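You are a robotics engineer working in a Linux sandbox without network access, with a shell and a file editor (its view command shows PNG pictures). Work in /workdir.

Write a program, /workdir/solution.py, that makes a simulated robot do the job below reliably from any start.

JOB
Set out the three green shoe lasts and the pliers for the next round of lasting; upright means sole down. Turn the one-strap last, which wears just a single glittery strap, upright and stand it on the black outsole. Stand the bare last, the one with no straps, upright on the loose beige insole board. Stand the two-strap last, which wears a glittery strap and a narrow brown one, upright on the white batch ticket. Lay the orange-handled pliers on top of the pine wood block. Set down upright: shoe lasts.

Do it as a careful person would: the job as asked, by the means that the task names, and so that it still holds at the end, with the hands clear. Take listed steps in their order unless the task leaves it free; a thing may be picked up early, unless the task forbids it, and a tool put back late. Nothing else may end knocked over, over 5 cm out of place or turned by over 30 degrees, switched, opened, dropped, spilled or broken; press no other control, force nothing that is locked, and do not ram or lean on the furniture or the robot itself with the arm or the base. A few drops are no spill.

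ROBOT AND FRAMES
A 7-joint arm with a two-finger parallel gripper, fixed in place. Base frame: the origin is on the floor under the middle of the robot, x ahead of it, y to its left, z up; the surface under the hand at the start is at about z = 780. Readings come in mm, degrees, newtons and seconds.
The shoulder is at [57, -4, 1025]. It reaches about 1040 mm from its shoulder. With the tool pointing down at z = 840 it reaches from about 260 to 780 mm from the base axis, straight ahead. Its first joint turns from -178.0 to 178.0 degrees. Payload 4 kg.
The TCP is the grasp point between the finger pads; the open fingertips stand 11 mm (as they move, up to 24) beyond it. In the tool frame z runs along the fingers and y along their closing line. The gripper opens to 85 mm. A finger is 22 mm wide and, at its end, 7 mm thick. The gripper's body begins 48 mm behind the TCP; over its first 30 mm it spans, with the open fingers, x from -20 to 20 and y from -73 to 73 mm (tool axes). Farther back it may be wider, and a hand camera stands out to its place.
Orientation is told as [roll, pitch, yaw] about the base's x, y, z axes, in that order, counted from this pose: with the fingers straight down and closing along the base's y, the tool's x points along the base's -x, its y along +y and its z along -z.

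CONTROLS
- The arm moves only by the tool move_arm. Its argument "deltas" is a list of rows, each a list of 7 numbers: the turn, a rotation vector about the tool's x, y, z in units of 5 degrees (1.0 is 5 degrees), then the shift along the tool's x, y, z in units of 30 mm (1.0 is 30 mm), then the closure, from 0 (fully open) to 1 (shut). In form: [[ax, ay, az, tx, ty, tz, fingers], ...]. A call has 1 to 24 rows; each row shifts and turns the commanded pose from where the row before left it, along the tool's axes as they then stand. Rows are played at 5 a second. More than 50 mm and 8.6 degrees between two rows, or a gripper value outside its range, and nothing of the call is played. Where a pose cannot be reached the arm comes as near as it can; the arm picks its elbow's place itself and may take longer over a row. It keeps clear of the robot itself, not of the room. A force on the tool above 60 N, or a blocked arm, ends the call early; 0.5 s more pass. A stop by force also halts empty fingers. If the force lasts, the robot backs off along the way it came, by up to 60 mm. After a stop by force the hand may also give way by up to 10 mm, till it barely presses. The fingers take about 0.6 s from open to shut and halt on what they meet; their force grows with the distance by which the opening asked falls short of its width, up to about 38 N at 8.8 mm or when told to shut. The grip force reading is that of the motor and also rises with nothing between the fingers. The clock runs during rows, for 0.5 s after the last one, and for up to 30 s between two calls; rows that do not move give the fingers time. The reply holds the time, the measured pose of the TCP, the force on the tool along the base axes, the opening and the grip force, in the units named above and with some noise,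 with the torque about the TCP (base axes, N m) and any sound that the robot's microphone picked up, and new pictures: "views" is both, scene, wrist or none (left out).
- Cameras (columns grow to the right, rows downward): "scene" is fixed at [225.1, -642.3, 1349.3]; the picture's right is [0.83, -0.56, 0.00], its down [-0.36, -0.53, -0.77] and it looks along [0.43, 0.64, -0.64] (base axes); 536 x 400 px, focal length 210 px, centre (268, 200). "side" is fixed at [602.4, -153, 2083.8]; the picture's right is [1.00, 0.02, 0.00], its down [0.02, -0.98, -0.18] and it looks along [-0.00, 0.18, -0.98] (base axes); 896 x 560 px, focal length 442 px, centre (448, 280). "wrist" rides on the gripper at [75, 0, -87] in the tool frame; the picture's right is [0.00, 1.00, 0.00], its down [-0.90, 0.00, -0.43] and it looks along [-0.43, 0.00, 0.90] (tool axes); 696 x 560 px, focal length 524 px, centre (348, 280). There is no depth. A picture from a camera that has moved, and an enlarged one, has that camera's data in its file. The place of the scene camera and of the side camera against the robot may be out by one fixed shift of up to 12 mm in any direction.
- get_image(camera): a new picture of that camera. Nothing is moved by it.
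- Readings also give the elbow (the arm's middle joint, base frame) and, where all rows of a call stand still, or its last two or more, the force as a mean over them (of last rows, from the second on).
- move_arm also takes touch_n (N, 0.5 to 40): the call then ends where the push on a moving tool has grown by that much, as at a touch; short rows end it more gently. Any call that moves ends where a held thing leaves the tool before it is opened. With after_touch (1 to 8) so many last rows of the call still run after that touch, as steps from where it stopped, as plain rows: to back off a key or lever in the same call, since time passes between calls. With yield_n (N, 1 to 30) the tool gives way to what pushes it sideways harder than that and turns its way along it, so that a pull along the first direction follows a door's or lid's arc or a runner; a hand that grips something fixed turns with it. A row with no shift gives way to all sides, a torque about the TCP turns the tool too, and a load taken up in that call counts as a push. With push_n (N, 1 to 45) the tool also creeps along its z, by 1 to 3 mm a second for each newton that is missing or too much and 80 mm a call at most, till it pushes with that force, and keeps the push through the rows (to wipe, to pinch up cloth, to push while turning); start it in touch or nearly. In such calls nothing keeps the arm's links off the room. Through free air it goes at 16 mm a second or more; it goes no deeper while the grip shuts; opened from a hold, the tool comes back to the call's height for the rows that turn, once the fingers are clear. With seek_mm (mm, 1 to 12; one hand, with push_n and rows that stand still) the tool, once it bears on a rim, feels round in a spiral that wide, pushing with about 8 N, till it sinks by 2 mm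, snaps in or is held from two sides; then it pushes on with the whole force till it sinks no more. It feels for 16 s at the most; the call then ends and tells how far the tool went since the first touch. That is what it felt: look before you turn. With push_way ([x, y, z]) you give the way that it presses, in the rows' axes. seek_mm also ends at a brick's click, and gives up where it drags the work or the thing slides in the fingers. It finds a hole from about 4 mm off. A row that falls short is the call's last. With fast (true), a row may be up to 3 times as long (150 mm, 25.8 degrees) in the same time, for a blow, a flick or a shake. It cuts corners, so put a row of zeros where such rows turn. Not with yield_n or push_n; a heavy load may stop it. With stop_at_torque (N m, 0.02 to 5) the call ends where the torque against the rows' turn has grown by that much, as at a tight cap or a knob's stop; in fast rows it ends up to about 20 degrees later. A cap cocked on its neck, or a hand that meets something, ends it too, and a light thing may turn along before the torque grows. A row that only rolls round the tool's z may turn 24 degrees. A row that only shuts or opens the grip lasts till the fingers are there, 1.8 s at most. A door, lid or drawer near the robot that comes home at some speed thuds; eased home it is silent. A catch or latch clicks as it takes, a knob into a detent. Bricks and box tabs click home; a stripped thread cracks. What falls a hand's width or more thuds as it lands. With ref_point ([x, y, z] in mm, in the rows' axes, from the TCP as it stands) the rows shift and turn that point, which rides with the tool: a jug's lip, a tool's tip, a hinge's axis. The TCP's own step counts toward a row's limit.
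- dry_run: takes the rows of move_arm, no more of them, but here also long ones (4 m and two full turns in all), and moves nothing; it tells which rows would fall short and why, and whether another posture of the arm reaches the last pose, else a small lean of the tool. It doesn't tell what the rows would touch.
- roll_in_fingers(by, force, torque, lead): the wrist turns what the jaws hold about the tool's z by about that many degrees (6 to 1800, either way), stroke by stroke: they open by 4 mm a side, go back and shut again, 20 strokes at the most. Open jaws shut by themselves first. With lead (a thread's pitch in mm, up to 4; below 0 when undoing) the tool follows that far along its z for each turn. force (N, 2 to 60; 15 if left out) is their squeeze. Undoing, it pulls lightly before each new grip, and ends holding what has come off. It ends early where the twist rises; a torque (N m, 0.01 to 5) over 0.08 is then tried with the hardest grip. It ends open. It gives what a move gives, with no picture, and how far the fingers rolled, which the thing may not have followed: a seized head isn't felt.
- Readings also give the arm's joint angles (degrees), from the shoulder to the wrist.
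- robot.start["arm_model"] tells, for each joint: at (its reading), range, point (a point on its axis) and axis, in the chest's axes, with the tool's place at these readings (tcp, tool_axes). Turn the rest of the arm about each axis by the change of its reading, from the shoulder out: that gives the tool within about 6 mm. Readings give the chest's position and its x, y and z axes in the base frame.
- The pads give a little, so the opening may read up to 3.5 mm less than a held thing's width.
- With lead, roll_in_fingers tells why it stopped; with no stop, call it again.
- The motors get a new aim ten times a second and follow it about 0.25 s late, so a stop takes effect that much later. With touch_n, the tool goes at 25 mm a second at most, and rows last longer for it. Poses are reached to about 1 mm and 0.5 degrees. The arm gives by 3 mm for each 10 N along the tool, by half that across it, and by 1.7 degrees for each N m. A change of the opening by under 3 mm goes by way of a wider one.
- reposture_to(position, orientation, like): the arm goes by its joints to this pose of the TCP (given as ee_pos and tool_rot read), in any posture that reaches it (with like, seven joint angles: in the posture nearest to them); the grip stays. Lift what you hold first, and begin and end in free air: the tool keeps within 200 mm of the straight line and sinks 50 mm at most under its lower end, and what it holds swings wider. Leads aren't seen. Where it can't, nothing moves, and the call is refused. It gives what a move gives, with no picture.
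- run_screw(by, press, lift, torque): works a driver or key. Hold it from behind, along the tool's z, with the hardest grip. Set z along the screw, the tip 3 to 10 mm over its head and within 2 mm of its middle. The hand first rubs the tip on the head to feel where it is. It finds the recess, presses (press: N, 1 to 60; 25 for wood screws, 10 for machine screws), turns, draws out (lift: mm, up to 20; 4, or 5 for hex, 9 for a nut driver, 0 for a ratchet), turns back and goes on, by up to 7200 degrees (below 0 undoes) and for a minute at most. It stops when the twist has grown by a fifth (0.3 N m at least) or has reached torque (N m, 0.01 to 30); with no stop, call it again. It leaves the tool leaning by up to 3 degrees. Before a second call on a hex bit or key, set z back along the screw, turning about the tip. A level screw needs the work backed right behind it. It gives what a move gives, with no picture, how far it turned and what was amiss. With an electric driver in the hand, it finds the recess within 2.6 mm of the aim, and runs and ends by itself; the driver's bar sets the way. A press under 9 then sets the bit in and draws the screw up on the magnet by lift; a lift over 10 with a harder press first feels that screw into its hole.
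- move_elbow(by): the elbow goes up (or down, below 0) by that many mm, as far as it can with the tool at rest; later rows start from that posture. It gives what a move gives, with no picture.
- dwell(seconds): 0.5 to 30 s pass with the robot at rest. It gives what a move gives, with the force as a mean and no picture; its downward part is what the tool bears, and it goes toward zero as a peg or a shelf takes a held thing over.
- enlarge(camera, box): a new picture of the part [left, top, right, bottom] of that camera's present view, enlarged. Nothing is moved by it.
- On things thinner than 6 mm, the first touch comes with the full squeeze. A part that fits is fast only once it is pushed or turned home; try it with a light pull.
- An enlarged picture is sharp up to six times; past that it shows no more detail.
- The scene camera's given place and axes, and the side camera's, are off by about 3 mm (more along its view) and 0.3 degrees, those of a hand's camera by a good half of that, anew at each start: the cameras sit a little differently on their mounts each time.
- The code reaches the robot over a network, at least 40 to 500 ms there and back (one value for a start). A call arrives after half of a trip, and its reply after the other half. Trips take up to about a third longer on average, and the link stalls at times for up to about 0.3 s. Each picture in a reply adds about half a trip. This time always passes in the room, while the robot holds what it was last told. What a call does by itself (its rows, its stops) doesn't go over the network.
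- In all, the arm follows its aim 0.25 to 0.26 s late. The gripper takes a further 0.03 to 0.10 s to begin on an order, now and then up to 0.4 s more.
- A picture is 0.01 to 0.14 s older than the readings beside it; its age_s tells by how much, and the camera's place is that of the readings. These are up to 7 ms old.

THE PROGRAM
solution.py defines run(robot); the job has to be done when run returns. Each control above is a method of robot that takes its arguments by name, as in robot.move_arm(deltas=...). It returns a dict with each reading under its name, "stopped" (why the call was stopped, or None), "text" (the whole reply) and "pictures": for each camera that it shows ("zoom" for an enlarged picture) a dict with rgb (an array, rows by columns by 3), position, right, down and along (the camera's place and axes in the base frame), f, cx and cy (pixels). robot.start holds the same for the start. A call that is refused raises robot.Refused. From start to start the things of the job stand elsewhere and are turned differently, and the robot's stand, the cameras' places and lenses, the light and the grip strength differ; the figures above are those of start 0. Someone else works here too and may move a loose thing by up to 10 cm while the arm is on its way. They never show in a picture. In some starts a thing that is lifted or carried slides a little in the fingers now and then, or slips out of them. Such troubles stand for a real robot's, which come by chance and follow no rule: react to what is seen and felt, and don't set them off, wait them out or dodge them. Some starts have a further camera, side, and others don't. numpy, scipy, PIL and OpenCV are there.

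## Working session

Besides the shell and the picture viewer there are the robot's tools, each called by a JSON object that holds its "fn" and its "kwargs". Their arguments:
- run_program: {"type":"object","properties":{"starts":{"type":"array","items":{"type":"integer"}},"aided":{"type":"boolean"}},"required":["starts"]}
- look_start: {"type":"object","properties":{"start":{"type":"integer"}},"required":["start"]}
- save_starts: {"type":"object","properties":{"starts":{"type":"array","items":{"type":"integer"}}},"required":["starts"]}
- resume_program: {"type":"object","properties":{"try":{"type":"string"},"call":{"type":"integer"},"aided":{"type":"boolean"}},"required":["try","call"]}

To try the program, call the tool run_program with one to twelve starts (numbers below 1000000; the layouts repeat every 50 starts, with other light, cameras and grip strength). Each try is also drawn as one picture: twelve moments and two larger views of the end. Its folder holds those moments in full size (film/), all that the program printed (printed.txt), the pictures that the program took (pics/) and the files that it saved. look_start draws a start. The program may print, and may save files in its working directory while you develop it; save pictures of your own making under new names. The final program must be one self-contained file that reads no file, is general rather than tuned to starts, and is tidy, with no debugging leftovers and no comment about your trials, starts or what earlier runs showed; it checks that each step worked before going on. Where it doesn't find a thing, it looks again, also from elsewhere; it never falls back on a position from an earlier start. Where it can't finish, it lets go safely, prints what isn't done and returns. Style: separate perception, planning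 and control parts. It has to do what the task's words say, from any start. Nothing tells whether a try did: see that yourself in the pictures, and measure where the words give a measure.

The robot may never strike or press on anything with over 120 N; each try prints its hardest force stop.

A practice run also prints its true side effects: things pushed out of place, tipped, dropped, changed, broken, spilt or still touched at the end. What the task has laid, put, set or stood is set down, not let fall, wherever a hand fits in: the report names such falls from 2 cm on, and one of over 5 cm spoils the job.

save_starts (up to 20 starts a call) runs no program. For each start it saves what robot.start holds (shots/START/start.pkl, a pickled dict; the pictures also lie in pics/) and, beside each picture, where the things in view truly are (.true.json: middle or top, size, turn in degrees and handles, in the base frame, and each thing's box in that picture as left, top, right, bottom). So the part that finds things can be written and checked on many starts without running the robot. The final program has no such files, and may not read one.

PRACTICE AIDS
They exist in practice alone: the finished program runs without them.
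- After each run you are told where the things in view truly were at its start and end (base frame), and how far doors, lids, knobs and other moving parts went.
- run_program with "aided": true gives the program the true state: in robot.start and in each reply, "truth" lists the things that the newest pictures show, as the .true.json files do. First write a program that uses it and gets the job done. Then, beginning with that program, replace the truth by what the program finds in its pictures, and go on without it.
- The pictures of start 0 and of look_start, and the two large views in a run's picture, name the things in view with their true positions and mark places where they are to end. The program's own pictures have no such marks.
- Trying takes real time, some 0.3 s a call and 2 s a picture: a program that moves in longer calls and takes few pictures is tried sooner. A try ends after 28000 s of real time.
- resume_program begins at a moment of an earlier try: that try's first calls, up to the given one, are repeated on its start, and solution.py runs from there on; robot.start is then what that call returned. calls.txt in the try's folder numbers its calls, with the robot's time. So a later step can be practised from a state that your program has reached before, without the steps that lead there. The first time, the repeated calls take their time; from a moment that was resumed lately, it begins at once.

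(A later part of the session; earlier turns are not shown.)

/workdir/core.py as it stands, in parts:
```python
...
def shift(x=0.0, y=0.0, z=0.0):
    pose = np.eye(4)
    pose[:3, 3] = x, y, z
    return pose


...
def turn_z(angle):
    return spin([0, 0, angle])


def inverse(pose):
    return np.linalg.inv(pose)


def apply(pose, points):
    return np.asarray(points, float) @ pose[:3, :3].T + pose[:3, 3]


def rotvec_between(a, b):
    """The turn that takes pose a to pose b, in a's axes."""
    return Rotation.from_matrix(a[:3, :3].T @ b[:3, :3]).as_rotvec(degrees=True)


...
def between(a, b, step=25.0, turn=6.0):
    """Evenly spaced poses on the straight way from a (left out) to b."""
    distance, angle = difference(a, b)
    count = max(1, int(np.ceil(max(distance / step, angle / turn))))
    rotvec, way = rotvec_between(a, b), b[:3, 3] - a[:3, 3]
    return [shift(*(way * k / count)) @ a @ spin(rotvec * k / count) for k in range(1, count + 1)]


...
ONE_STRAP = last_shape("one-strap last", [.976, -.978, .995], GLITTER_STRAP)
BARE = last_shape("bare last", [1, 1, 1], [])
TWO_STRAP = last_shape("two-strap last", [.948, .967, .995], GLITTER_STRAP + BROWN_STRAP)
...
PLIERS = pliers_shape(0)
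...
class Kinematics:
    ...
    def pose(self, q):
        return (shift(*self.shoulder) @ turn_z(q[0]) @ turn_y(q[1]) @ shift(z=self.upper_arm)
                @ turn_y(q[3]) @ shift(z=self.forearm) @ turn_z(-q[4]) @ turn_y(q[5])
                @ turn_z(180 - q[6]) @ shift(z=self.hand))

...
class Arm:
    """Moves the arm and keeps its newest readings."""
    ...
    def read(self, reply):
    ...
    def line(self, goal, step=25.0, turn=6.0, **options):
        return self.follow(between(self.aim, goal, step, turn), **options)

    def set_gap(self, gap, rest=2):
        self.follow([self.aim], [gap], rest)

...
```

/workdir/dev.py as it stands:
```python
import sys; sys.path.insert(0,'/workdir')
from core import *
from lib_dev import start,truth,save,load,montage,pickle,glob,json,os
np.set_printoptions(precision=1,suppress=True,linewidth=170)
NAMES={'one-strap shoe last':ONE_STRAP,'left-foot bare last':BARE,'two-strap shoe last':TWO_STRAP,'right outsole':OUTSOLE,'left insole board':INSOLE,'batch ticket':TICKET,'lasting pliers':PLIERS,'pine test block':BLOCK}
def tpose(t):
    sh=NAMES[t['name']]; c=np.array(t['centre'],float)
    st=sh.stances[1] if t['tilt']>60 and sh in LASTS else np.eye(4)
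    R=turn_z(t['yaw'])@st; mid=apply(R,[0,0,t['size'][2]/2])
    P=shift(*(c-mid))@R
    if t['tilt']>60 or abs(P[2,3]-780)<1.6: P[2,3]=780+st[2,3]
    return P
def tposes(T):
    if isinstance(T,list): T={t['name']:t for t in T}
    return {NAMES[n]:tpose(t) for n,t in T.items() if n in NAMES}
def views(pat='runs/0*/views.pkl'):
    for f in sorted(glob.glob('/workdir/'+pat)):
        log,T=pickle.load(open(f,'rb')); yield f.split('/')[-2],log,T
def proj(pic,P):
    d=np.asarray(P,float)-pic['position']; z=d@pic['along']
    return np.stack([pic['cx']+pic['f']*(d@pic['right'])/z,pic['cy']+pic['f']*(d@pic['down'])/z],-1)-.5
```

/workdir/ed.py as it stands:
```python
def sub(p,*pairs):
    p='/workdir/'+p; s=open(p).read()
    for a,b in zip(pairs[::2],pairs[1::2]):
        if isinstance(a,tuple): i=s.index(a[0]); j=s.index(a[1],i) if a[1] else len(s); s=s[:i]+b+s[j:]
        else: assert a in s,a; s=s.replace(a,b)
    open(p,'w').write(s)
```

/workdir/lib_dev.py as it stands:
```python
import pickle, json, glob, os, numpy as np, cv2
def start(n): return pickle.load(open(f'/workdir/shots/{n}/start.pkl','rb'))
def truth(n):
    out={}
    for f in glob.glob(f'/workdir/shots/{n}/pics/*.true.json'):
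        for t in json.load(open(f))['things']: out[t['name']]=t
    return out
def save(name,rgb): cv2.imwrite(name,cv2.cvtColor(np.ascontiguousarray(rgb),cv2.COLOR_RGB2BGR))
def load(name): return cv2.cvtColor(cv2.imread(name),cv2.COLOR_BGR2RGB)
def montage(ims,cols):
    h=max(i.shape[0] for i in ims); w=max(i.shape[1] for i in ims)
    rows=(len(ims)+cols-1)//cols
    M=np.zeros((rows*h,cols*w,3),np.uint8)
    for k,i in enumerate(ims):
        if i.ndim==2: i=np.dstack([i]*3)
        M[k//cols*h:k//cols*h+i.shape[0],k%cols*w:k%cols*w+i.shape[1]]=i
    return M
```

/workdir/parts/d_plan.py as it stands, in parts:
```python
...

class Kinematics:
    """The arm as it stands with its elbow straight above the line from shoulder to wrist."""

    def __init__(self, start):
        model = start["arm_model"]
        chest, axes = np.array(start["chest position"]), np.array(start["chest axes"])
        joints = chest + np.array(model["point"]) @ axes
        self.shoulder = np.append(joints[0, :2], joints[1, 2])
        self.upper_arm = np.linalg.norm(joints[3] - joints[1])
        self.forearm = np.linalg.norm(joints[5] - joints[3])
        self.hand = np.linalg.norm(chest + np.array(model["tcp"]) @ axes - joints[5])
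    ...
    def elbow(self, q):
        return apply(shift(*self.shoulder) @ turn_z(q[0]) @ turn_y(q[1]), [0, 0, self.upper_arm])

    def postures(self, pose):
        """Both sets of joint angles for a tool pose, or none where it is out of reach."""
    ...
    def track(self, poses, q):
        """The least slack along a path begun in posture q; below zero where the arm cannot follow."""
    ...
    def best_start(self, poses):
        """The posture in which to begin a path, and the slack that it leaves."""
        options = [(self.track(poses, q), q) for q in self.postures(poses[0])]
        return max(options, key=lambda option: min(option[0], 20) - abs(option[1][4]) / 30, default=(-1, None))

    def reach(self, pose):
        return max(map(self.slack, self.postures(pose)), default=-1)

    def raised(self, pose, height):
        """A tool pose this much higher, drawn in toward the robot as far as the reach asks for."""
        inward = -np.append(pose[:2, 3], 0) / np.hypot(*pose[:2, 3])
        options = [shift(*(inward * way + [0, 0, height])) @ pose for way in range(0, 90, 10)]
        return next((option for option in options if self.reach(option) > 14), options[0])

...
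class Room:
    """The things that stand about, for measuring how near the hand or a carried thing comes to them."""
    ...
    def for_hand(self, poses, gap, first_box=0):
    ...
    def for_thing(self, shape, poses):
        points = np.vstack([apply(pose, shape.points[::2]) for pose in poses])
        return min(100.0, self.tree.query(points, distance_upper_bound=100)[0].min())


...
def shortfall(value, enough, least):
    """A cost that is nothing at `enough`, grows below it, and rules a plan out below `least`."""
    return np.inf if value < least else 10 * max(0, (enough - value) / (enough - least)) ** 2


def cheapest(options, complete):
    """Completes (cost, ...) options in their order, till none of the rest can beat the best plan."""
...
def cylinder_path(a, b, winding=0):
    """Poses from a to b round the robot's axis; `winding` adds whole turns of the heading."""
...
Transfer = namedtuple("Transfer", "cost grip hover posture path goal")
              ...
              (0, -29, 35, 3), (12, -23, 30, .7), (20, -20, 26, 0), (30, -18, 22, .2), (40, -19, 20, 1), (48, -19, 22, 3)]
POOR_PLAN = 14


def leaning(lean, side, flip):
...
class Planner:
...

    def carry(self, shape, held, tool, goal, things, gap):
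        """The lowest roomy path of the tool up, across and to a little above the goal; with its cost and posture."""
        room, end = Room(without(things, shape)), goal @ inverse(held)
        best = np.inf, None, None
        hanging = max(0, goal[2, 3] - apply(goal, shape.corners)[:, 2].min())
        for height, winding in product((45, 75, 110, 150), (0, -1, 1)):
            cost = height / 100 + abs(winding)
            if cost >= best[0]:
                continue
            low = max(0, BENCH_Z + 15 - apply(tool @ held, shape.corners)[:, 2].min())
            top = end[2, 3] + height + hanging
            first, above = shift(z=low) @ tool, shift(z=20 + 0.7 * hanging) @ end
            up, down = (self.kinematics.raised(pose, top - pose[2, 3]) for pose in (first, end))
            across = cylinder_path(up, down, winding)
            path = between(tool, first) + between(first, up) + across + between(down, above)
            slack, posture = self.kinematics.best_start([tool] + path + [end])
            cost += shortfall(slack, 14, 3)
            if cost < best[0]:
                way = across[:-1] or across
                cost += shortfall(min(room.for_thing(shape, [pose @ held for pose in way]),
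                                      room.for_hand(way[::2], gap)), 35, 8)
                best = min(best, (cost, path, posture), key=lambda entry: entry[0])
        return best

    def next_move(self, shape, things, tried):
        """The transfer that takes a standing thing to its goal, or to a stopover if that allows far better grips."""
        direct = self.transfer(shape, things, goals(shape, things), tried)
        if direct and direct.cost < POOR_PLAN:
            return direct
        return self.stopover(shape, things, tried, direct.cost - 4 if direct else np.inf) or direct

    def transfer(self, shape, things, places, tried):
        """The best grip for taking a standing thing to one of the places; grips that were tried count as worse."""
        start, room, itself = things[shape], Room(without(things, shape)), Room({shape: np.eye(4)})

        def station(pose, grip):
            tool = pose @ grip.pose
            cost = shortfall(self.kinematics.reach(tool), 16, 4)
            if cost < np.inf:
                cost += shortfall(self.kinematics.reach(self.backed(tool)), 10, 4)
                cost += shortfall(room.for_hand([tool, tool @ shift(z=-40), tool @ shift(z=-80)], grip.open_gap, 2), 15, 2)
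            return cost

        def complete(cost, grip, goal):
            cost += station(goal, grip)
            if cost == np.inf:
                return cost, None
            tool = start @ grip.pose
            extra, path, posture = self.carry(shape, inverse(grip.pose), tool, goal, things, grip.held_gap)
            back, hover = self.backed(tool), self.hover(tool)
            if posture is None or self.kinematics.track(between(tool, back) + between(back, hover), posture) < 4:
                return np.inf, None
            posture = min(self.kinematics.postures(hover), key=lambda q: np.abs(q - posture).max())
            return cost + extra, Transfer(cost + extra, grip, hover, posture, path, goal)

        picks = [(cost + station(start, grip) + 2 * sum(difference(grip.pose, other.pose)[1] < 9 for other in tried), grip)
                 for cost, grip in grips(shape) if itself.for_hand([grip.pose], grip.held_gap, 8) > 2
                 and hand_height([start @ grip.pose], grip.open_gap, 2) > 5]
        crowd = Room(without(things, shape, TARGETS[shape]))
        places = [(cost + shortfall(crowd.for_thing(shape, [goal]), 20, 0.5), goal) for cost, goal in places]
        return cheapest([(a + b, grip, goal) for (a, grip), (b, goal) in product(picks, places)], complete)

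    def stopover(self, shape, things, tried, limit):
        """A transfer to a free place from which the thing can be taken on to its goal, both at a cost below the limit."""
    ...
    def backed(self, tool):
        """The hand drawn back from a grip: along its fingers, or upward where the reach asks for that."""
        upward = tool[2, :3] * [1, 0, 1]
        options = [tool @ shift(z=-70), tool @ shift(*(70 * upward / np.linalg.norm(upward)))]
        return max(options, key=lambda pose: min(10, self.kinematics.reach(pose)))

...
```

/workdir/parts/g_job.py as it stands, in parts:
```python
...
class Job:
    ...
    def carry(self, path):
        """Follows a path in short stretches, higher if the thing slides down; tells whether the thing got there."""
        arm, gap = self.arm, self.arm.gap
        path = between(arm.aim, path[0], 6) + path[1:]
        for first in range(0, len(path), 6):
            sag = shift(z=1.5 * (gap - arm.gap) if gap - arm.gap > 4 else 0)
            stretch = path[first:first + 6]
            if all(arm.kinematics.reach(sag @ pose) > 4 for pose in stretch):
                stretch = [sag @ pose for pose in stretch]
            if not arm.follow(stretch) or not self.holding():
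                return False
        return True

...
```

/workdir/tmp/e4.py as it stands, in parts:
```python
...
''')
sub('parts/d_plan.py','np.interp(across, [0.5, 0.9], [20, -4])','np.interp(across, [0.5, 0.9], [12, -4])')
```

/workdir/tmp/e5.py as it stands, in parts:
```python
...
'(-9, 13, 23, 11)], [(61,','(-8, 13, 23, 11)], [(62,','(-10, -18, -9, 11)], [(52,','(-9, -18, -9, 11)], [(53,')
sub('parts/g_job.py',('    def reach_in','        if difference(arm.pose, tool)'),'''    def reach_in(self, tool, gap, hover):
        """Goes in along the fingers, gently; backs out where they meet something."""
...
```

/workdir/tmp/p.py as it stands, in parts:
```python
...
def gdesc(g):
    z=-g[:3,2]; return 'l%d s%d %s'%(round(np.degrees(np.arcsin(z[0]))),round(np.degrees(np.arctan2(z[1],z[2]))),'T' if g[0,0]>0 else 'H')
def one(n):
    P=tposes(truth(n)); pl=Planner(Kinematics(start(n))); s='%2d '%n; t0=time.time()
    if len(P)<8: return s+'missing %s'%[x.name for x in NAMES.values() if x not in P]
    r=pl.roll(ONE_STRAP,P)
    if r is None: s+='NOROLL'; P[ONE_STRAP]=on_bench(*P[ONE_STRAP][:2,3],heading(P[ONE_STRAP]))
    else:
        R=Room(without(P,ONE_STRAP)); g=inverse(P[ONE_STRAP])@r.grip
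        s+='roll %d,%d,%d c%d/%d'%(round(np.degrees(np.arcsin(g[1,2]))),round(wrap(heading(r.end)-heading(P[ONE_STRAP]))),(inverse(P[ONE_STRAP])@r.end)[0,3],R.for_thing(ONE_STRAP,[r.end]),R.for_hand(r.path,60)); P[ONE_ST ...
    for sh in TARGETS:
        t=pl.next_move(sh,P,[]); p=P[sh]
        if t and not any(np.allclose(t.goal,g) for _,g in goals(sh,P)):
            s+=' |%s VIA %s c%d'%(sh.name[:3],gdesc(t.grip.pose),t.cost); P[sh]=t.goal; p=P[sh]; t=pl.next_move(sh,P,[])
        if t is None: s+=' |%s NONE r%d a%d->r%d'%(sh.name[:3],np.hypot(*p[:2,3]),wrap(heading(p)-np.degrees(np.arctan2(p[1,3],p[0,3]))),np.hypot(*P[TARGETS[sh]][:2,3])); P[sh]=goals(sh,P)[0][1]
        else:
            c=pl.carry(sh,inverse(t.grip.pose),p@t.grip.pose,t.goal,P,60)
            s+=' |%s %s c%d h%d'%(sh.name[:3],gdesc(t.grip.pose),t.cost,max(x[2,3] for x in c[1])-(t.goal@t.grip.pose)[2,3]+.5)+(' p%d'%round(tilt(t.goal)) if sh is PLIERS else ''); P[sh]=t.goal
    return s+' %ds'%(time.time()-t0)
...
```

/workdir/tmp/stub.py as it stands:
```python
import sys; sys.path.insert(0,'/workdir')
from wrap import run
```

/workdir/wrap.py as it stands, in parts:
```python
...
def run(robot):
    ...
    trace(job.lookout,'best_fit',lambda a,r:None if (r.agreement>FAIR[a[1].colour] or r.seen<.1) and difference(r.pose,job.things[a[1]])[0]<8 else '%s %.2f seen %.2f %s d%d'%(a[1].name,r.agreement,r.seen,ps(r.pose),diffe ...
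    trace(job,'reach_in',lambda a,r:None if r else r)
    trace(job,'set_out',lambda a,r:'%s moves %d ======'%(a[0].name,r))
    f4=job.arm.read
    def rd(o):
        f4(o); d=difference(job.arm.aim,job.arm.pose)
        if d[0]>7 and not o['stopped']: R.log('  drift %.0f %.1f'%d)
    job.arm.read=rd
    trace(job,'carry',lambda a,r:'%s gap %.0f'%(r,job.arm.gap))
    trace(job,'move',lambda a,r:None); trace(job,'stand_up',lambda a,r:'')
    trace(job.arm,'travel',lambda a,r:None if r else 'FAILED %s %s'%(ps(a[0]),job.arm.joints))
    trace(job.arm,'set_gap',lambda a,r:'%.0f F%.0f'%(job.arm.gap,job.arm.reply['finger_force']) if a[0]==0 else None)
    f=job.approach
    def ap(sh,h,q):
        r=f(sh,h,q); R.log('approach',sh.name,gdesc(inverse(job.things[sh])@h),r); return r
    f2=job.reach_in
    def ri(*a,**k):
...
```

View /workdir/runs/028_start7/film.png

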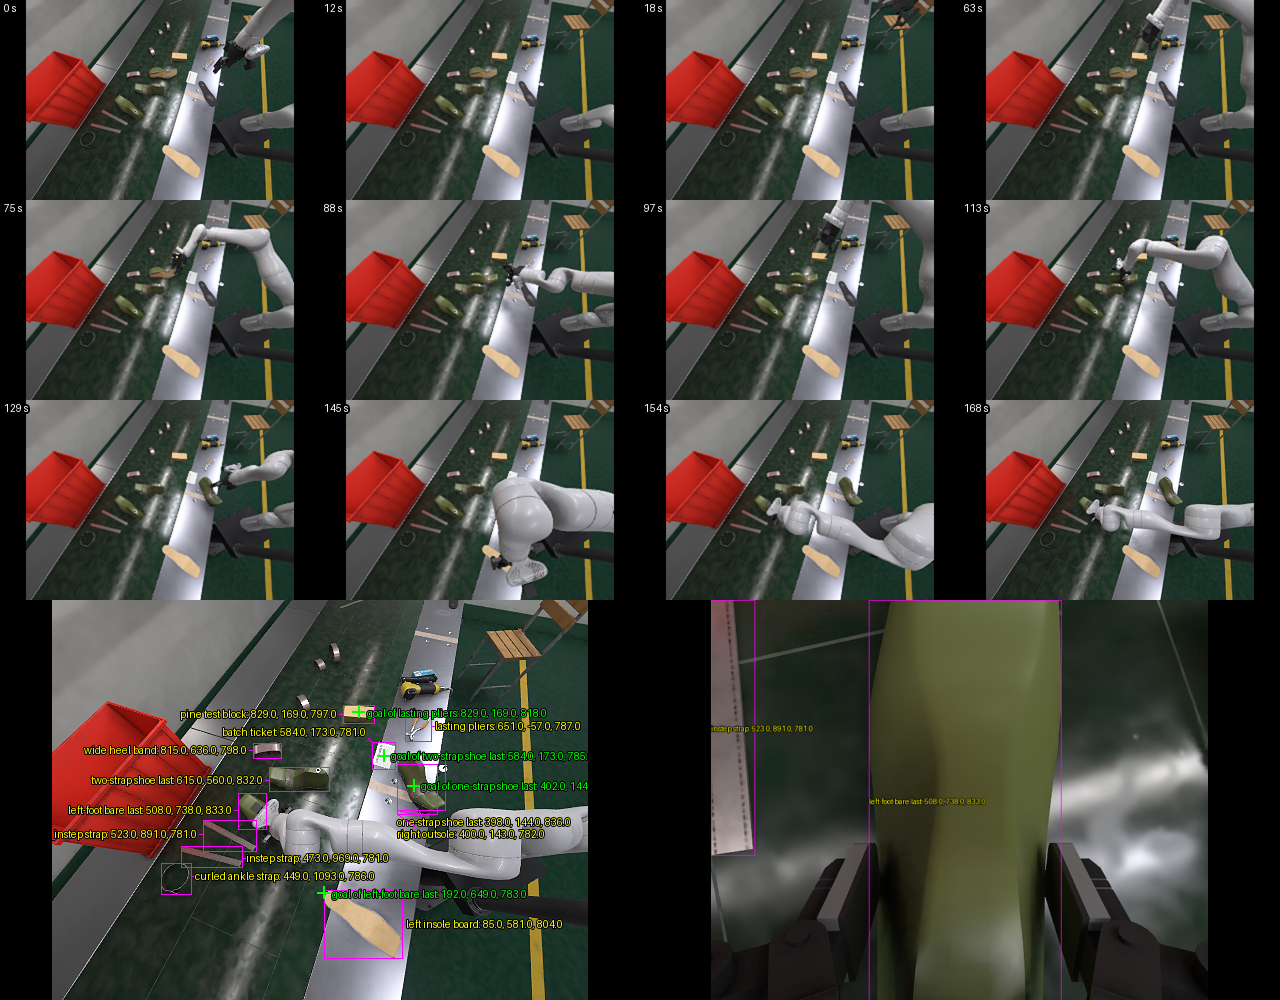

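```bash
cd /workdir && cat > solution.py <<'E'
import sys; sys.path.insert(0,'/workdir')
from dev import *
def run(robot):
    arm=Arm(robot); arm.closure=1; s=arm.pose
    print(arm.pose[:3,3],arm.joints,arm.reply['elbow'])
    for k in range(1,7):
        ok=arm.line(shift(z=10*k)@s)
        print(k,ok,arm.pose[:3,3],arm.joints,arm.reply['elbow'],arm.force,arm.reply['time_s'])
    print(robot.move_elbow(by=300)['text'][-420:])
E
```

```text
(no output)
```

{"fn": "resume_program", "kwargs": {"try": "026_start7", "call": 59}}

```text
start 7: the program ran to its end; ended at 176 s after 7 calls; force stops 0; side effects: bare last is still touched; picture: runs/029_start7/film.png
truly, at the start (base frame, mm): one-strap shoe last middle [731.0, 389.0, 812.0], turned -116.0 degrees; right outsole middle [400.0, 143.0, 782.0], turned 173.0 degrees; left-foot bare last middle [531.0, 761.0, 830.0], turned 30.0 degrees; left insole board middle [85.0, 581.0, 804.0], turned -147.0 degrees; two-strap shoe last middle [615.0, 560.0, 832.0], turned 63.0 degrees; batch ticket middle [584.0, 173.0, 781.0], turned -45.0 degrees; lasting pliers middle [651.0, -57.0, 787.0], turned -63.0 degrees; pine test block middle [829.0, 169.0, 797.0], turned -121.0 degrees
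truly, at the end (base frame, mm): one-strap shoe last middle [398.0, 144.0, 836.0], turned 174.0 degrees; right outsole middle [400.0, 143.0, 782.0], turned 173.0 degrees; left-foot bare last middle [526.0, 752.0, 833.0], turned 30.0 degrees; left insole board middle [85.0, 581.0, 804.0], turned -147.0 degrees; two-strap shoe last middle [615.0, 560.0, 832.0], turned 63.0 degrees; batch ticket middle [584.0, 173.0, 781.0], turned -45.0 degrees; lasting pliers middle [651.0, -57.0, 787.0], turned -63.0 degrees; pine test block middle [829.0, 169.0, 797.0], turned -121.0 degrees; instep strap middle [523.0, 891.0, 781.0]; instep strap middle [473.0, 969.0, 781.0]; wide heel band middle [815.0, 636.0, 798.0]; curled ankle strap middle [449.0, 1093.0, 786.0]
truly, parts that move: pliers handle turns from 0 (shut) to 32 (open) degrees: 1.5 at the start, 1.5 to 1.5 on the way, 1.5 at the end
[498.  741.5 845.7] [ 71.4  72.7  24.7  28.1  -2.7  52.  -38.1] [195.9, 382.0, 1148.9]
1 True [498.1 741.  849.9] [ 71.   72.8  24.4  26.6  -2.8  53.7 -37.6] [197.9, 379.7, 1144.4] [-0.5 -0.7 -5.5] 166.7
2 True [496.6 739.3 849.3] [ 71.5  72.7  24.8  27.1  -2.4  53.9 -37.8] [194.5, 377.6, 1149.0] [ 0.  -0.5 -5.2] 167.6
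3 False [496.  735.9 851.6] [ 70.7  72.8  23.9  25.6  -2.5  56.  -37. ] [198.5, 378.7, 1144.9] [-0.4 -0.4 -5.2] 169.5
4 False [494.9 736.2 851.2] [ 70.8  73.2  23.9  24.5  -1.9  57.  -37.1] [198.2, 379.0, 1144.4] [-0.4  0.8 -5.4] 171.1
5 False [496.1 733.2 851.1] [ 70.2  73.6  23.3  23.   -1.8  58.7 -36.6] [199.1, 379.6, 1141.1] [ 1.1 -0.4 -5.8] 172.8
6 False [493.4 733.8 851.7] [ 70.2  74.   22.9  21.7  -1.3  60.1 -36.8] [202.9, 376.8, 1138.9] [-0.4 -1.2 -5.3] 174.6
493.1, 733.7, 852.0]
tool_rot: [3.0, 32.1, -147.8]
ft_force: [-0.6, 0.8, -5.2]
wrist_torque: [-0.09, 0.14, 0.02]
finger_gap: 57.6
finger_force: 36.4
joint angles: [70.0, 74.3, 22.9, 20.8, -1.3, 60.9, -36.7]
elbow: [205.2, 378.3, 1136.0]
out of reach, approached as far as the arm can: row 1
chest position: [-0.0, 0.1, 1024.7]
chest axes: [[1.0, 0.0, -0.0001], [0.0, 1.0, -0.0001], [0.0001, 0.0001, 1.0]]
stops so far: 4
```

```bash
cd /workdir && cat > solution.py <<'E'
import sys; sys.path.insert(0,'/workdir')
from dev import *
def run(robot):
    arm=Arm(robot); arm.closure=1; s=arm.pose
    arm.line(shift(z=10)@s)
    for cam in ('side','scene'):
        try:
            p=robot.get_image(camera=cam)['pictures'][cam]; print(cam,p['position'],proj(p,[[57,-4,1025],arm.reply['elbow'],[-40,160,1025]]))
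        except Exception as e: print(e)
    print(robot.dry_run(deltas=[[0,0,0,*(s[:3,:3].T@[0,0,1.5]).tolist(),1]])['text'][:600])
E
```

```text
(no output)
```

{"fn": "resume_program", "kwargs": {"try": "026_start7", "call": 59}}

```text
start 7: the program ran to its end; ended at 168 s after 4 calls; force stops 0; side effects: bare last is still touched; picture: runs/030_start7/film.png
truly, at the start (base frame, mm): one-strap shoe last middle [731.0, 389.0, 812.0], turned -116.0 degrees; right outsole middle [400.0, 143.0, 782.0], turned 173.0 degrees; left-foot bare last middle [531.0, 761.0, 830.0], turned 30.0 degrees; left insole board middle [85.0, 581.0, 804.0], turned -147.0 degrees; two-strap shoe last middle [615.0, 560.0, 832.0], turned 63.0 degrees; batch ticket middle [584.0, 173.0, 781.0], turned -45.0 degrees; lasting pliers middle [651.0, -57.0, 787.0], turned -63.0 degrees; pine test block middle [829.0, 169.0, 797.0], turned -121.0 degrees
truly, at the end (base frame, mm): one-strap shoe last middle [398.0, 144.0, 836.0], turned 174.0 degrees; right outsole middle [400.0, 143.0, 782.0], turned 173.0 degrees; left-foot bare last middle [531.0, 759.0, 833.0], turned 30.0 degrees; left insole board middle [85.0, 581.0, 804.0], turned -147.0 degrees; two-strap shoe last middle [615.0, 560.0, 832.0], turned 63.0 degrees; batch ticket middle [584.0, 173.0, 781.0], turned -45.0 degrees; lasting pliers middle [651.0, -57.0, 787.0], turned -63.0 degrees; pine test block middle [829.0, 169.0, 797.0], turned -121.0 degrees; instep strap middle [523.0, 891.0, 781.0]; instep strap middle [473.0, 969.0, 781.0]; wide heel band middle [815.0, 636.0, 798.0]; curled ankle strap middle [449.0, 1093.0, 786.0]
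side [ 377.4  550.3 1965.6] [[646.5  67.4]
 [577.2 263. ]
 [702.9 158.6]]
scene [ 224.2  648.1 1506.5] [[531.8 229.9]
 [402.7 231. ]
 [519.5 299.8]]
every row is in reach
```

```bash
cd /workdir && ls runs/030_start7/pics; python -c "
from PIL import Image; import glob
f=sorted(glob.glob('runs/030_start7/pics/*side.png'))[-1]; Image.open(f).crop((420,0,896,380)).resize((952,760)).save('tmp/a.png')"
```

```text
081_side.json
081_side.png
082_scene.json
082_scene.png
```

View /workdir/tmp/a.png

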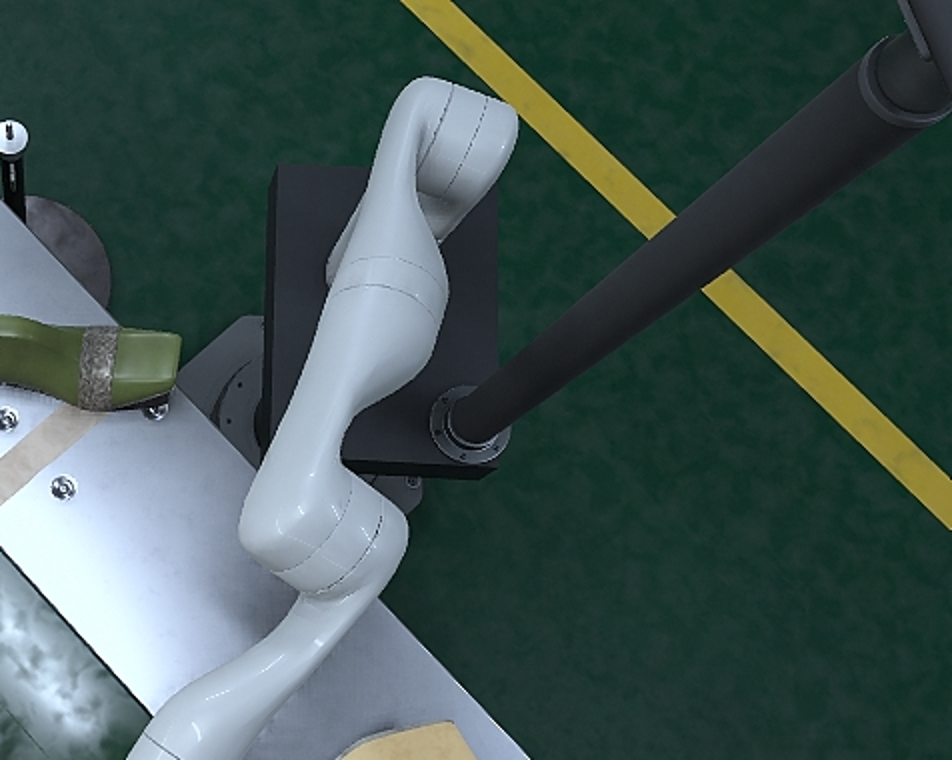

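```bash
cd /workdir && cat > solution.py <<'E'
import sys; sys.path.insert(0,'/workdir')
from dev import *
def run(robot):
    arm=Arm(robot); arm.closure=1; s=arm.pose
    def p(k,ok): print(k,ok,arm.pose[:3,3],arm.joints,arm.force[2])
    arm.set_gap(85)
    for k in (1,3,6):
        p(k,arm.line(shift(z=10*k)@s))
    p('down',arm.line(s,8,rest=1)); 
    arm.read(robot.move_elbow(by=300)); p('elbow',1)
    arm.set_gap(0,3)
    for k in (1,3,6):
        p(k,arm.line(shift(z=10*k)@s))
E
```

```text
(no output)
```

{"fn": "resume_program", "kwargs": {"try": "026_start7", "call": 59}}

```text
start 7: the program ran to its end; ended at 180 s after 10 calls; force stops 0; side effects: bare last is still touched; picture: runs/031_start7/film.png
truly, at the start (base frame, mm): one-strap shoe last middle [731.0, 389.0, 812.0], turned -116.0 degrees; right outsole middle [400.0, 143.0, 782.0], turned 173.0 degrees; left-foot bare last middle [531.0, 761.0, 830.0], turned 30.0 degrees; left insole board middle [85.0, 581.0, 804.0], turned -147.0 degrees; two-strap shoe last middle [615.0, 560.0, 832.0], turned 63.0 degrees; batch ticket middle [584.0, 173.0, 781.0], turned -45.0 degrees; lasting pliers middle [651.0, -57.0, 787.0], turned -63.0 degrees; pine test block middle [829.0, 169.0, 797.0], turned -121.0 degrees
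truly, at the end (base frame, mm): one-strap shoe last middle [398.0, 144.0, 836.0], turned 174.0 degrees; right outsole middle [400.0, 143.0, 782.0], turned 173.0 degrees; left-foot bare last middle [529.0, 752.0, 834.0], turned 30.0 degrees; left insole board middle [85.0, 581.0, 804.0], turned -147.0 degrees; two-strap shoe last middle [615.0, 560.0, 832.0], turned 63.0 degrees; batch ticket middle [584.0, 173.0, 781.0], turned -45.0 degrees; lasting pliers middle [651.0, -57.0, 787.0], turned -63.0 degrees; pine test block middle [829.0, 169.0, 797.0], turned -121.0 degrees; instep strap middle [523.0, 891.0, 781.0]; instep strap middle [473.0, 969.0, 781.0]; wide heel band middle [815.0, 636.0, 798.0]; curled ankle strap middle [449.0, 1093.0, 786.0]
1 True [498.1 742.2 855.2] [ 71.2  72.4  24.6  26.8  -2.7  53.5 -37.8] -0.3
3 True [498.1 743.1 875.4] [ 70.8  71.8  24.5  24.4  -2.6  56.4 -37.3] 0.7
6 True [498.3 743.3 907.2] [ 70.   71.   24.2  20.   -2.7  61.1 -36.5] 0.9
down True [496.8 740.2 845.3] [ 71.6  72.2  24.3  29.3  -2.1  51.3 -38.3] 0.1
elbow 1 [497.5 740.  846. ] [ 68.4  71.6   9.8  29.   14.3  51.7 -43.3] 0.1
1 True [500.6 738.9 851.6] [ 67.9  71.7   9.4  27.7  14.   52.9 -42.4] -4.3
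3 True [495.4 739.1 854.2] [ 68.2  72.6   9.4  24.6  13.9  56.5 -41.5] -5.7
6 False [494.6 734.1 854.8] [ 67.7  73.6   9.   21.4  13.2  60.2 -40.3] -5.2
```

```bash
cd /workdir && cat > solution.py <<'E'
import sys; sys.path.insert(0,'/workdir')
from dev import *
def run(robot):
    arm=Arm(robot); K=arm.kinematics; arm.closure=1; s=arm.pose
    last=apply(inverse(s),[531-17*.866,761-8,830]); u=s[:3,3]-K.shoulder; u[2]=0; u/=np.linalg.norm(u)
    def p(k,goal):
        r=lambda x:np.linalg.norm((np.array(x)-K.shoulder)[:2])
        R=[r(arm.reply['elbow']),r(apply(arm.pose,[0,0,-K.hand])),r(arm.pose[:3,3]),r(apply(arm.pose,last))]
        print(k,'dz %.1f'%(arm.pose[2,3]-goal[2,3]),np.round(R),'M %.2f'%(np.dot(R,[2.07,2.12,1.36,.52])/1000),'f',arm.force[2],arm.joints[:4])
    def go(goal,k):
        rows=[]; at=arm.aim
        for q in between(at,goal,15,5): rows.append([*(rotvec_between(at,q)/5),*((inverse(at)@q)[:3,3]/30),1]); at=q
        arm.read(robot.move_arm(deltas=np.array(rows+[[0]*6+[1]]*5,float).tolist())); arm.aim=arm.pose if arm.reply['stopped'] else goal; p(k,goal)
    go(shift(*(-70*u+[0,0,2]))@s,'drag'); arm.read(robot.move_elbow(by=300))
    for d in (-70,-50,-40,-30,-20,-10,0):
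        go(shift(*(d*u+[0,0,30]))@s,d); go(shift(*(d*u+[0,0,60]))@s,' up')
E
```

```text
(no output)
```

{"fn": "resume_program", "kwargs": {"try": "026_start7", "call": 59}}

```text
start 7: the program ran to its end; ended at 201 s after 16 calls; force stops 1, the hardest at 60 N; side effects: bare last is still touched; picture: runs/032_start7/film.png
truly, at the start (base frame, mm): one-strap shoe last middle [731.0, 389.0, 812.0], turned -116.0 degrees; right outsole middle [400.0, 143.0, 782.0], turned 173.0 degrees; left-foot bare last middle [531.0, 761.0, 830.0], turned 30.0 degrees; left insole board middle [85.0, 581.0, 804.0], turned -147.0 degrees; two-strap shoe last middle [615.0, 560.0, 832.0], turned 63.0 degrees; batch ticket middle [584.0, 173.0, 781.0], turned -45.0 degrees; lasting pliers middle [651.0, -57.0, 787.0], turned -63.0 degrees; pine test block middle [829.0, 169.0, 797.0], turned -121.0 degrees
truly, at the end (base frame, mm): one-strap shoe last middle [398.0, 144.0, 836.0], turned 174.0 degrees; right outsole middle [400.0, 143.0, 782.0], turned 173.0 degrees; left-foot bare last middle [527.0, 752.0, 833.0], turned 30.0 degrees; left insole board middle [85.0, 581.0, 804.0], turned -147.0 degrees; two-strap shoe last middle [615.0, 560.0, 832.0], turned 63.0 degrees; batch ticket middle [584.0, 173.0, 781.0], turned -45.0 degrees; lasting pliers middle [651.0, -57.0, 787.0], turned -63.0 degrees; pine test block middle [829.0, 169.0, 797.0], turned -121.0 degrees; instep strap middle [523.0, 891.0, 781.0]; instep strap middle [473.0, 969.0, 781.0]; wide heel band middle [815.0, 636.0, 798.0]; curled ankle strap middle [449.0, 1093.0, 786.0]
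drag dz -0.8 [369. 642. 792. 811.] M 3.63 f -3.4 [77.4 60.4 25.4 58.1]
-70 dz 0.0 [357. 642. 791. 811.] M 3.60 f -6.5 [74.1 57.5 17.5 56.6]
 up dz -0.1 [349. 643. 792. 811.] M 3.58 f -5.7 [73.8 55.6 17.1 54.6]
-50 dz 1.1 [368. 663. 812. 831.] M 3.70 f -4.7 [72.9 60.5 16.8 49.3]
 up dz 1.9 [358. 663. 812. 831.] M 3.68 f -6.1 [72.5 58.8 16.4 47.1]
-40 dz 0.9 [376. 672. 822. 841.] M 3.76 f -5.6 [72.2 62.2 16.4 45.3]
 up dz 1.7 [367. 672. 821. 841.] M 3.74 f -6.0 [71.8 60.5 16.  43.2]
-30 dz 0.3 [381. 683. 832. 852.] M 3.81 f -5.8 [71.4 64.2 16.  40.9]
 up dz 0.3 [376. 683. 832. 851.] M 3.80 f -6.5 [71.1 62.6 15.7 38.8]
-20 dz 1.3 [384. 693. 842. 862.] M 3.86 f -5.9 [70.7 66.2 15.7 36. ]
 up dz -0.1 [383. 693. 842. 861.] M 3.86 f -6.1 [70.3 64.9 15.3 33.5]
-10 dz -7.5 [393. 703. 850. 869.] M 3.91 f -5.0 [69.9 69.  15.4 31.1]
 up dz -23.8 [394. 705. 848. 867.] M 3.91 f -5.1 [69.6 68.9 15.1 28.1]
0 dz -26.9 [400. 712. 855. 874.] M 3.96 f -4.7 [69.3 72.5 15.2 26.1]
 up dz -52.9 [404. 719. 852. 870.] M 3.97 f -4.8 [68.4 74.5 14.5 19.4]
```

```bash
cd /workdir && cp tmp/stub.py solution.py && cat > tmp/e.py <<'E'
from ed import sub
sub('parts/d_plan.py',
'''    def raised(self, pose, height):''','''    def spare_moment(self, pose, mass):
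        """How much more the shoulder could bear, in kg m, with a thing of this mass in the fingers."""
        points = [self.elbow(self.postures(pose)[0]), apply(pose, [0, 0, -self.hand]), apply(pose, [0, 0, 25])]
        levers = np.linalg.norm((points - self.shoulder)[:, :2], axis=1) / 1000
        return SHOULDER_MOMENT - levers @ (ARM_MASSES + [0, 0, mass])

    def raised(self, pose, height):''',
'''

class Kinematics:''','''
# The arm's weight as three lumps, at elbow, wrist and fingers (kg), and the moment that the shoulder can bear (kg m).
ARM_MASSES, SHOULDER_MOMENT = np.array([2.07, 2.23, 1.25]), 3.88


class Kinematics:''')
sub('tmp/p.py',"""s+=' |%s %s c%d h%d'%(sh.name[:3],gdesc(t.grip.pose),t.cost,""","""s+=' |%s %s c%d %s h%d'%(sh.name[:3],gdesc(t.grip.pose),t.cost,mom(pl,sh,p,t),""",
"""%s c%d'%(sh.name[:3],gdesc(t.grip.pose),t.cost)""","""%s c%d %s'%(sh.name[:3],gdesc(t.grip.pose),t.cost,mom(pl,sh,p,t))""",
'def one(n):','''def mom(pl,sh,p,t):
    m=[pl.kinematics.spare_moment(x@t.grip.pose,.25 if sh is PLIERS else .52) for x in (p,t.goal)]
    return ''.join(' %s%.2f'%(k,v) for k,v in zip('PG',m) if v<.15)
def one(n):''')
E
PYTHONPATH=. python tmp/e.py; time OMP_NUM_THREADS=1 ./py tmp/p.py 'range(30)' | tr '|' '\n' | awk '/^ *[0-9]+ roll/{n=$1} /[PG]-?0/{print n, $0}'
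```

```text
1 bar l12 s-14 H c6  P0.10 h45 
4 bar l-15 s0 T c2  G0.14 h75 
7 bar VIA l-35 s0 T c2  P-0.08 
8 one l20 s0 T c0  P0.04 h45 
8 bar l-35 s0 T c2  P0.15 h75 
8 pli l24 s-1 H c5  G-0.07 h92 p30 6s
10 pli l24 s-1 H c5  G0.07 h77 p20 3s
13 bar l12 s20 H c9  P0.15 h45 
16 one l20 s0 T c1  P0.12 h150 
16 bar l-45 s0 T c3  G-0.03 h45 
17 pli l24 s-1 H c4  G0.15 h61 p10 1s
18 bar l-52 s0 T c6  P-0.11 h75 
18 pli l24 s-1 H c4  G0.14 h61 p10 5s
19 bar l20 s7 T c1  P0.11 h75 
20 bar VIA l-45 s0 T c3  P0.02 
22 one l20 s0 T c0  P0.08 h45 
22 two l-35 s7 T c6  P0.08 h45 
23 bar l-25 s0 H c4  G-0.04 h110 
26 one l20 s0 T c1  P0.12 h150 
26 bar l30 s0 H c1  P0.03 h45 
28 one l20 s0 T c0  P0.11 h45 
real	1m9.832s
user	2m15.363s
sys	0m0.330s
```

```bash
cd /workdir && cat > tmp/e.py <<'E'
from ed import sub
sub('parts/d_plan.py',
('    def carry(self','    def next_move'),
'''    def strain(self, shape, poses):
        """A cost for carrying a thing so far out that the arm sags."""
        return 4 * shortfall(min(self.kinematics.spare_moment(pose, MASSES[shape]) for pose in poses), 0.1, -0.3)

    def slide(self, shape, held, tool, room, gap):
        """How a gripped thing is slid before it is lifted, if it is overhung or too far out; with the cost."""
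        def complete(cost, x, y):
            slid = shift(x, y, 4) @ tool
            way = between(tool, slid, 8)
            if self.kinematics.reach(slid) < 4:
                return np.inf, None
            if len(way) > 1:
                cost += shortfall(min(room.for_thing(shape, [pose @ held for pose in way]), room.for_hand(way, gap)), 15, 2)
            cost += shortfall(room.for_thing(shape, [shift(z=z) @ slid @ held for z in (15, 35, 55)]), 14, 0)
            return cost + self.strain(shape, [slid]), (cost, way)

        asides = [(1 + way / 40, *apply(turn_z(angle), [way, 0, 0])[:2]) for way in (35, 70) for angle in range(0, 360, 45)]
        return cheapest([(0, 0, 0)] + asides, complete) or (np.inf, None)

    def carry(self, shape, held, tool, goal, room, gap):
        """The lowest roomy path of the tool up, across and to a little above the goal; with its cost and posture."""
        end, best = goal @ inverse(held), (np.inf, None, None)
        hanging = max(0, goal[2, 3] - apply(goal, shape.corners)[:, 2].min())
        for height, winding in product((45, 75, 110, 150), (0, -1, 1)):
            cost = height / 100 + abs(winding)
            if cost >= best[0]:
                continue
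            top = end[2, 3] + height + hanging
            first, above = shift(z=12) @ tool, shift(z=20 + 0.7 * hanging) @ end
            up, down = (self.kinematics.raised(pose, top - pose[2, 3]) for pose in (first, end))
            across = cylinder_path(up, down, winding)
            path = between(tool, first, 6) + between(first, up) + across + between(down, above)
            slack, posture = self.kinematics.best_start([tool] + path + [end])
            cost += shortfall(slack, 14, 3)
            if cost < best[0]:
                way = across[:-1] or across
                cost += self.strain(shape, path[::2] + [end])
                cost += shortfall(min(room.for_thing(shape, [pose @ held for pose in way]),
                                      room.for_hand(way[::2], gap)), 35, 8)
                best = min(best, (cost, path, posture), key=lambda entry: entry[0])
        return best

''',
('        def complete(cost, grip, goal):','        picks = '),
'''        def complete(cost, grip, goal):
            cost += station(goal, grip)
            if cost == np.inf:
                return cost, None
            tool, held = start @ grip.pose, inverse(grip.pose)
            if id(grip) not in slides:
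                slides[id(grip)] = self.slide(shape, held, tool, room, grip.held_gap)
            extra, slide = slides[id(grip)]
            if slide is None:
                return np.inf, None
            more, path, posture = self.carry(shape, held, slide[-1], goal, room, grip.held_gap)
            back, hover = self.backed(tool), self.hover(tool)
            way_out = slide[::-1] + [tool] + between(tool, back) + between(back, hover)
            if posture is None or self.kinematics.track(way_out, posture) < 4:
                return np.inf, None
            posture = min(self.kinematics.postures(hover), key=lambda q: np.abs(q - posture).max())
            cost += extra + more
            return cost, Transfer(cost, grip, hover, posture, slide + path, goal)

''',
'''Room({shape: np.eye(4)})
''','''Room({shape: np.eye(4)})
        slides = {}
''',
'''        places = [(cost + shortfall(crowd.for_thing(shape, [goal]), 20, 0.5), goal) for cost, goal in places]
''','''        waiting = Room({PLIERS: things[PLIERS]} if PLIERS in things and shape is not PLIERS else {})
        places = [(cost + shortfall(crowd.for_thing(shape, [shift(z=z) @ goal for z in (0, 25, 50)]), 20, 0.5)
                   + shortfall(waiting.for_thing(shape, [shift(z=z) @ goal for z in (0, -20, -40)]), 50, 0), goal)
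                  for cost, goal in places]
''',
'POOR_PLAN = 14\n','POOR_PLAN = 14\nMASSES = {ONE_STRAP: .52, BARE: .52, TWO_STRAP: .52, PLIERS: .22}\n')
sub('parts/g_job.py',"        path = between(arm.aim, path[0], 6) + path[1:]\n","")
sub('tmp/p.py',"            c=pl.carry(sh,inverse(t.grip.pose),p@t.grip.pose,t.goal,P,60)\n","            c=0,t.path\n",
"    return ''.join(","    sl=np.linalg.norm((t.path[4]-p@t.grip.pose)[:2,3])*(t.path[4][2,3]-(p@t.grip.pose)[2,3]<4.1)\n    return (' SLIDE' if sl>5 else '')+''.join(")
sub('wrap.py',"'%s gap %.0f'%(r,job.arm.gap)","'%s gap %.0f f%.1f'%(r,job.arm.gap,job.arm.force[2])")
E
PYTHONPATH=. python tmp/e.py; time OMP_NUM_THREADS=1 ./py tmp/p.py 'range(30)' > tmp/plan.txt; cat tmp/plan.txt | tr '|' '\n' | awk '/^ *[0-9]+ (roll|NOROLL|miss)/{n=$1} /[PG]-?0|SLIDE|NONE|VIA| c([6-9]|[1-9][0-9]) /{print n, $0}'; grep -o '[0-9]*s$' tmp/plan.txt | tr '\n' ' '; grep '^21' tmp/plan.txt
```

```text
1 bar l12 s-14 H c6  P0.10 h45 
4 bar l-15 s0 T c2  G0.14 h75 
7 bar VIA l-45 s0 T c4  P0.04 
8 bar l-35 s0 T c2  P0.15 h75 
8 pli VIA l0 s0 H c0  
8 pli l24 s-1 H c6  G0.06 h92 p30 11s
10 pli l24 s-1 H c5  G0.07 h77 p20 3s
13 bar l12 s20 H c9  P0.15 h45 
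15 one l48 s14 H c12  h75 
16 one l20 s0 T c1  P0.12 h150 
16 bar VIA l12 s0 T c1  
16 bar l-52 s0 T c5  G0.05 h45 
16 two l-15 s0 T c6  h110 
17 two l-25 s0 T c6  h45 
17 pli l24 s-1 H c4  G0.15 h61 p10 1s
18 bar l-52 s0 T c8  SLIDE P-0.11 h75 
18 pli l24 s-1 H c4  G0.14 h61 p10 5s
19 bar l20 s7 T c1  P0.11 h75 
20 bar VIA l-45 s0 T c5  P0.02 
21 bar l-25 s7 T c7  h75 
21 two l12 s0 T c8  h45 
22 one l20 s0 T c2  P0.08 h45 
22 two l-35 s7 T c8  P0.08 h75 
23 bar l-25 s0 H c9  G-0.04 h110 
26 one l20 s0 T c1  P0.12 h150 
26 bar l40 s0 H c1  P0.12 h45 
28 one l20 s0 T c0  P0.11 h45 
28 bar VIA l-35 s0 T c2  
28 bar l0 s7 H c7  h45 
4s 4s 3s 4s 3s 5s 1s 5s 11s 4s 3s 3s 2s 3s 4s 2s 14s 1s 5s 2s 7s 6s 1s 3s 3s 1s 8s 6s 5s 2s 21 roll 48,0,0 c72/36 |one l20 s0 H c1  h45 |bar l-25 s7 T c7  h75 |two l12 s0 T c8  h45 |pli l16 s-1 H c4  h91 p10 6s
real	1m12.367s
user	2m21.258s
sys	0m0.256s
```

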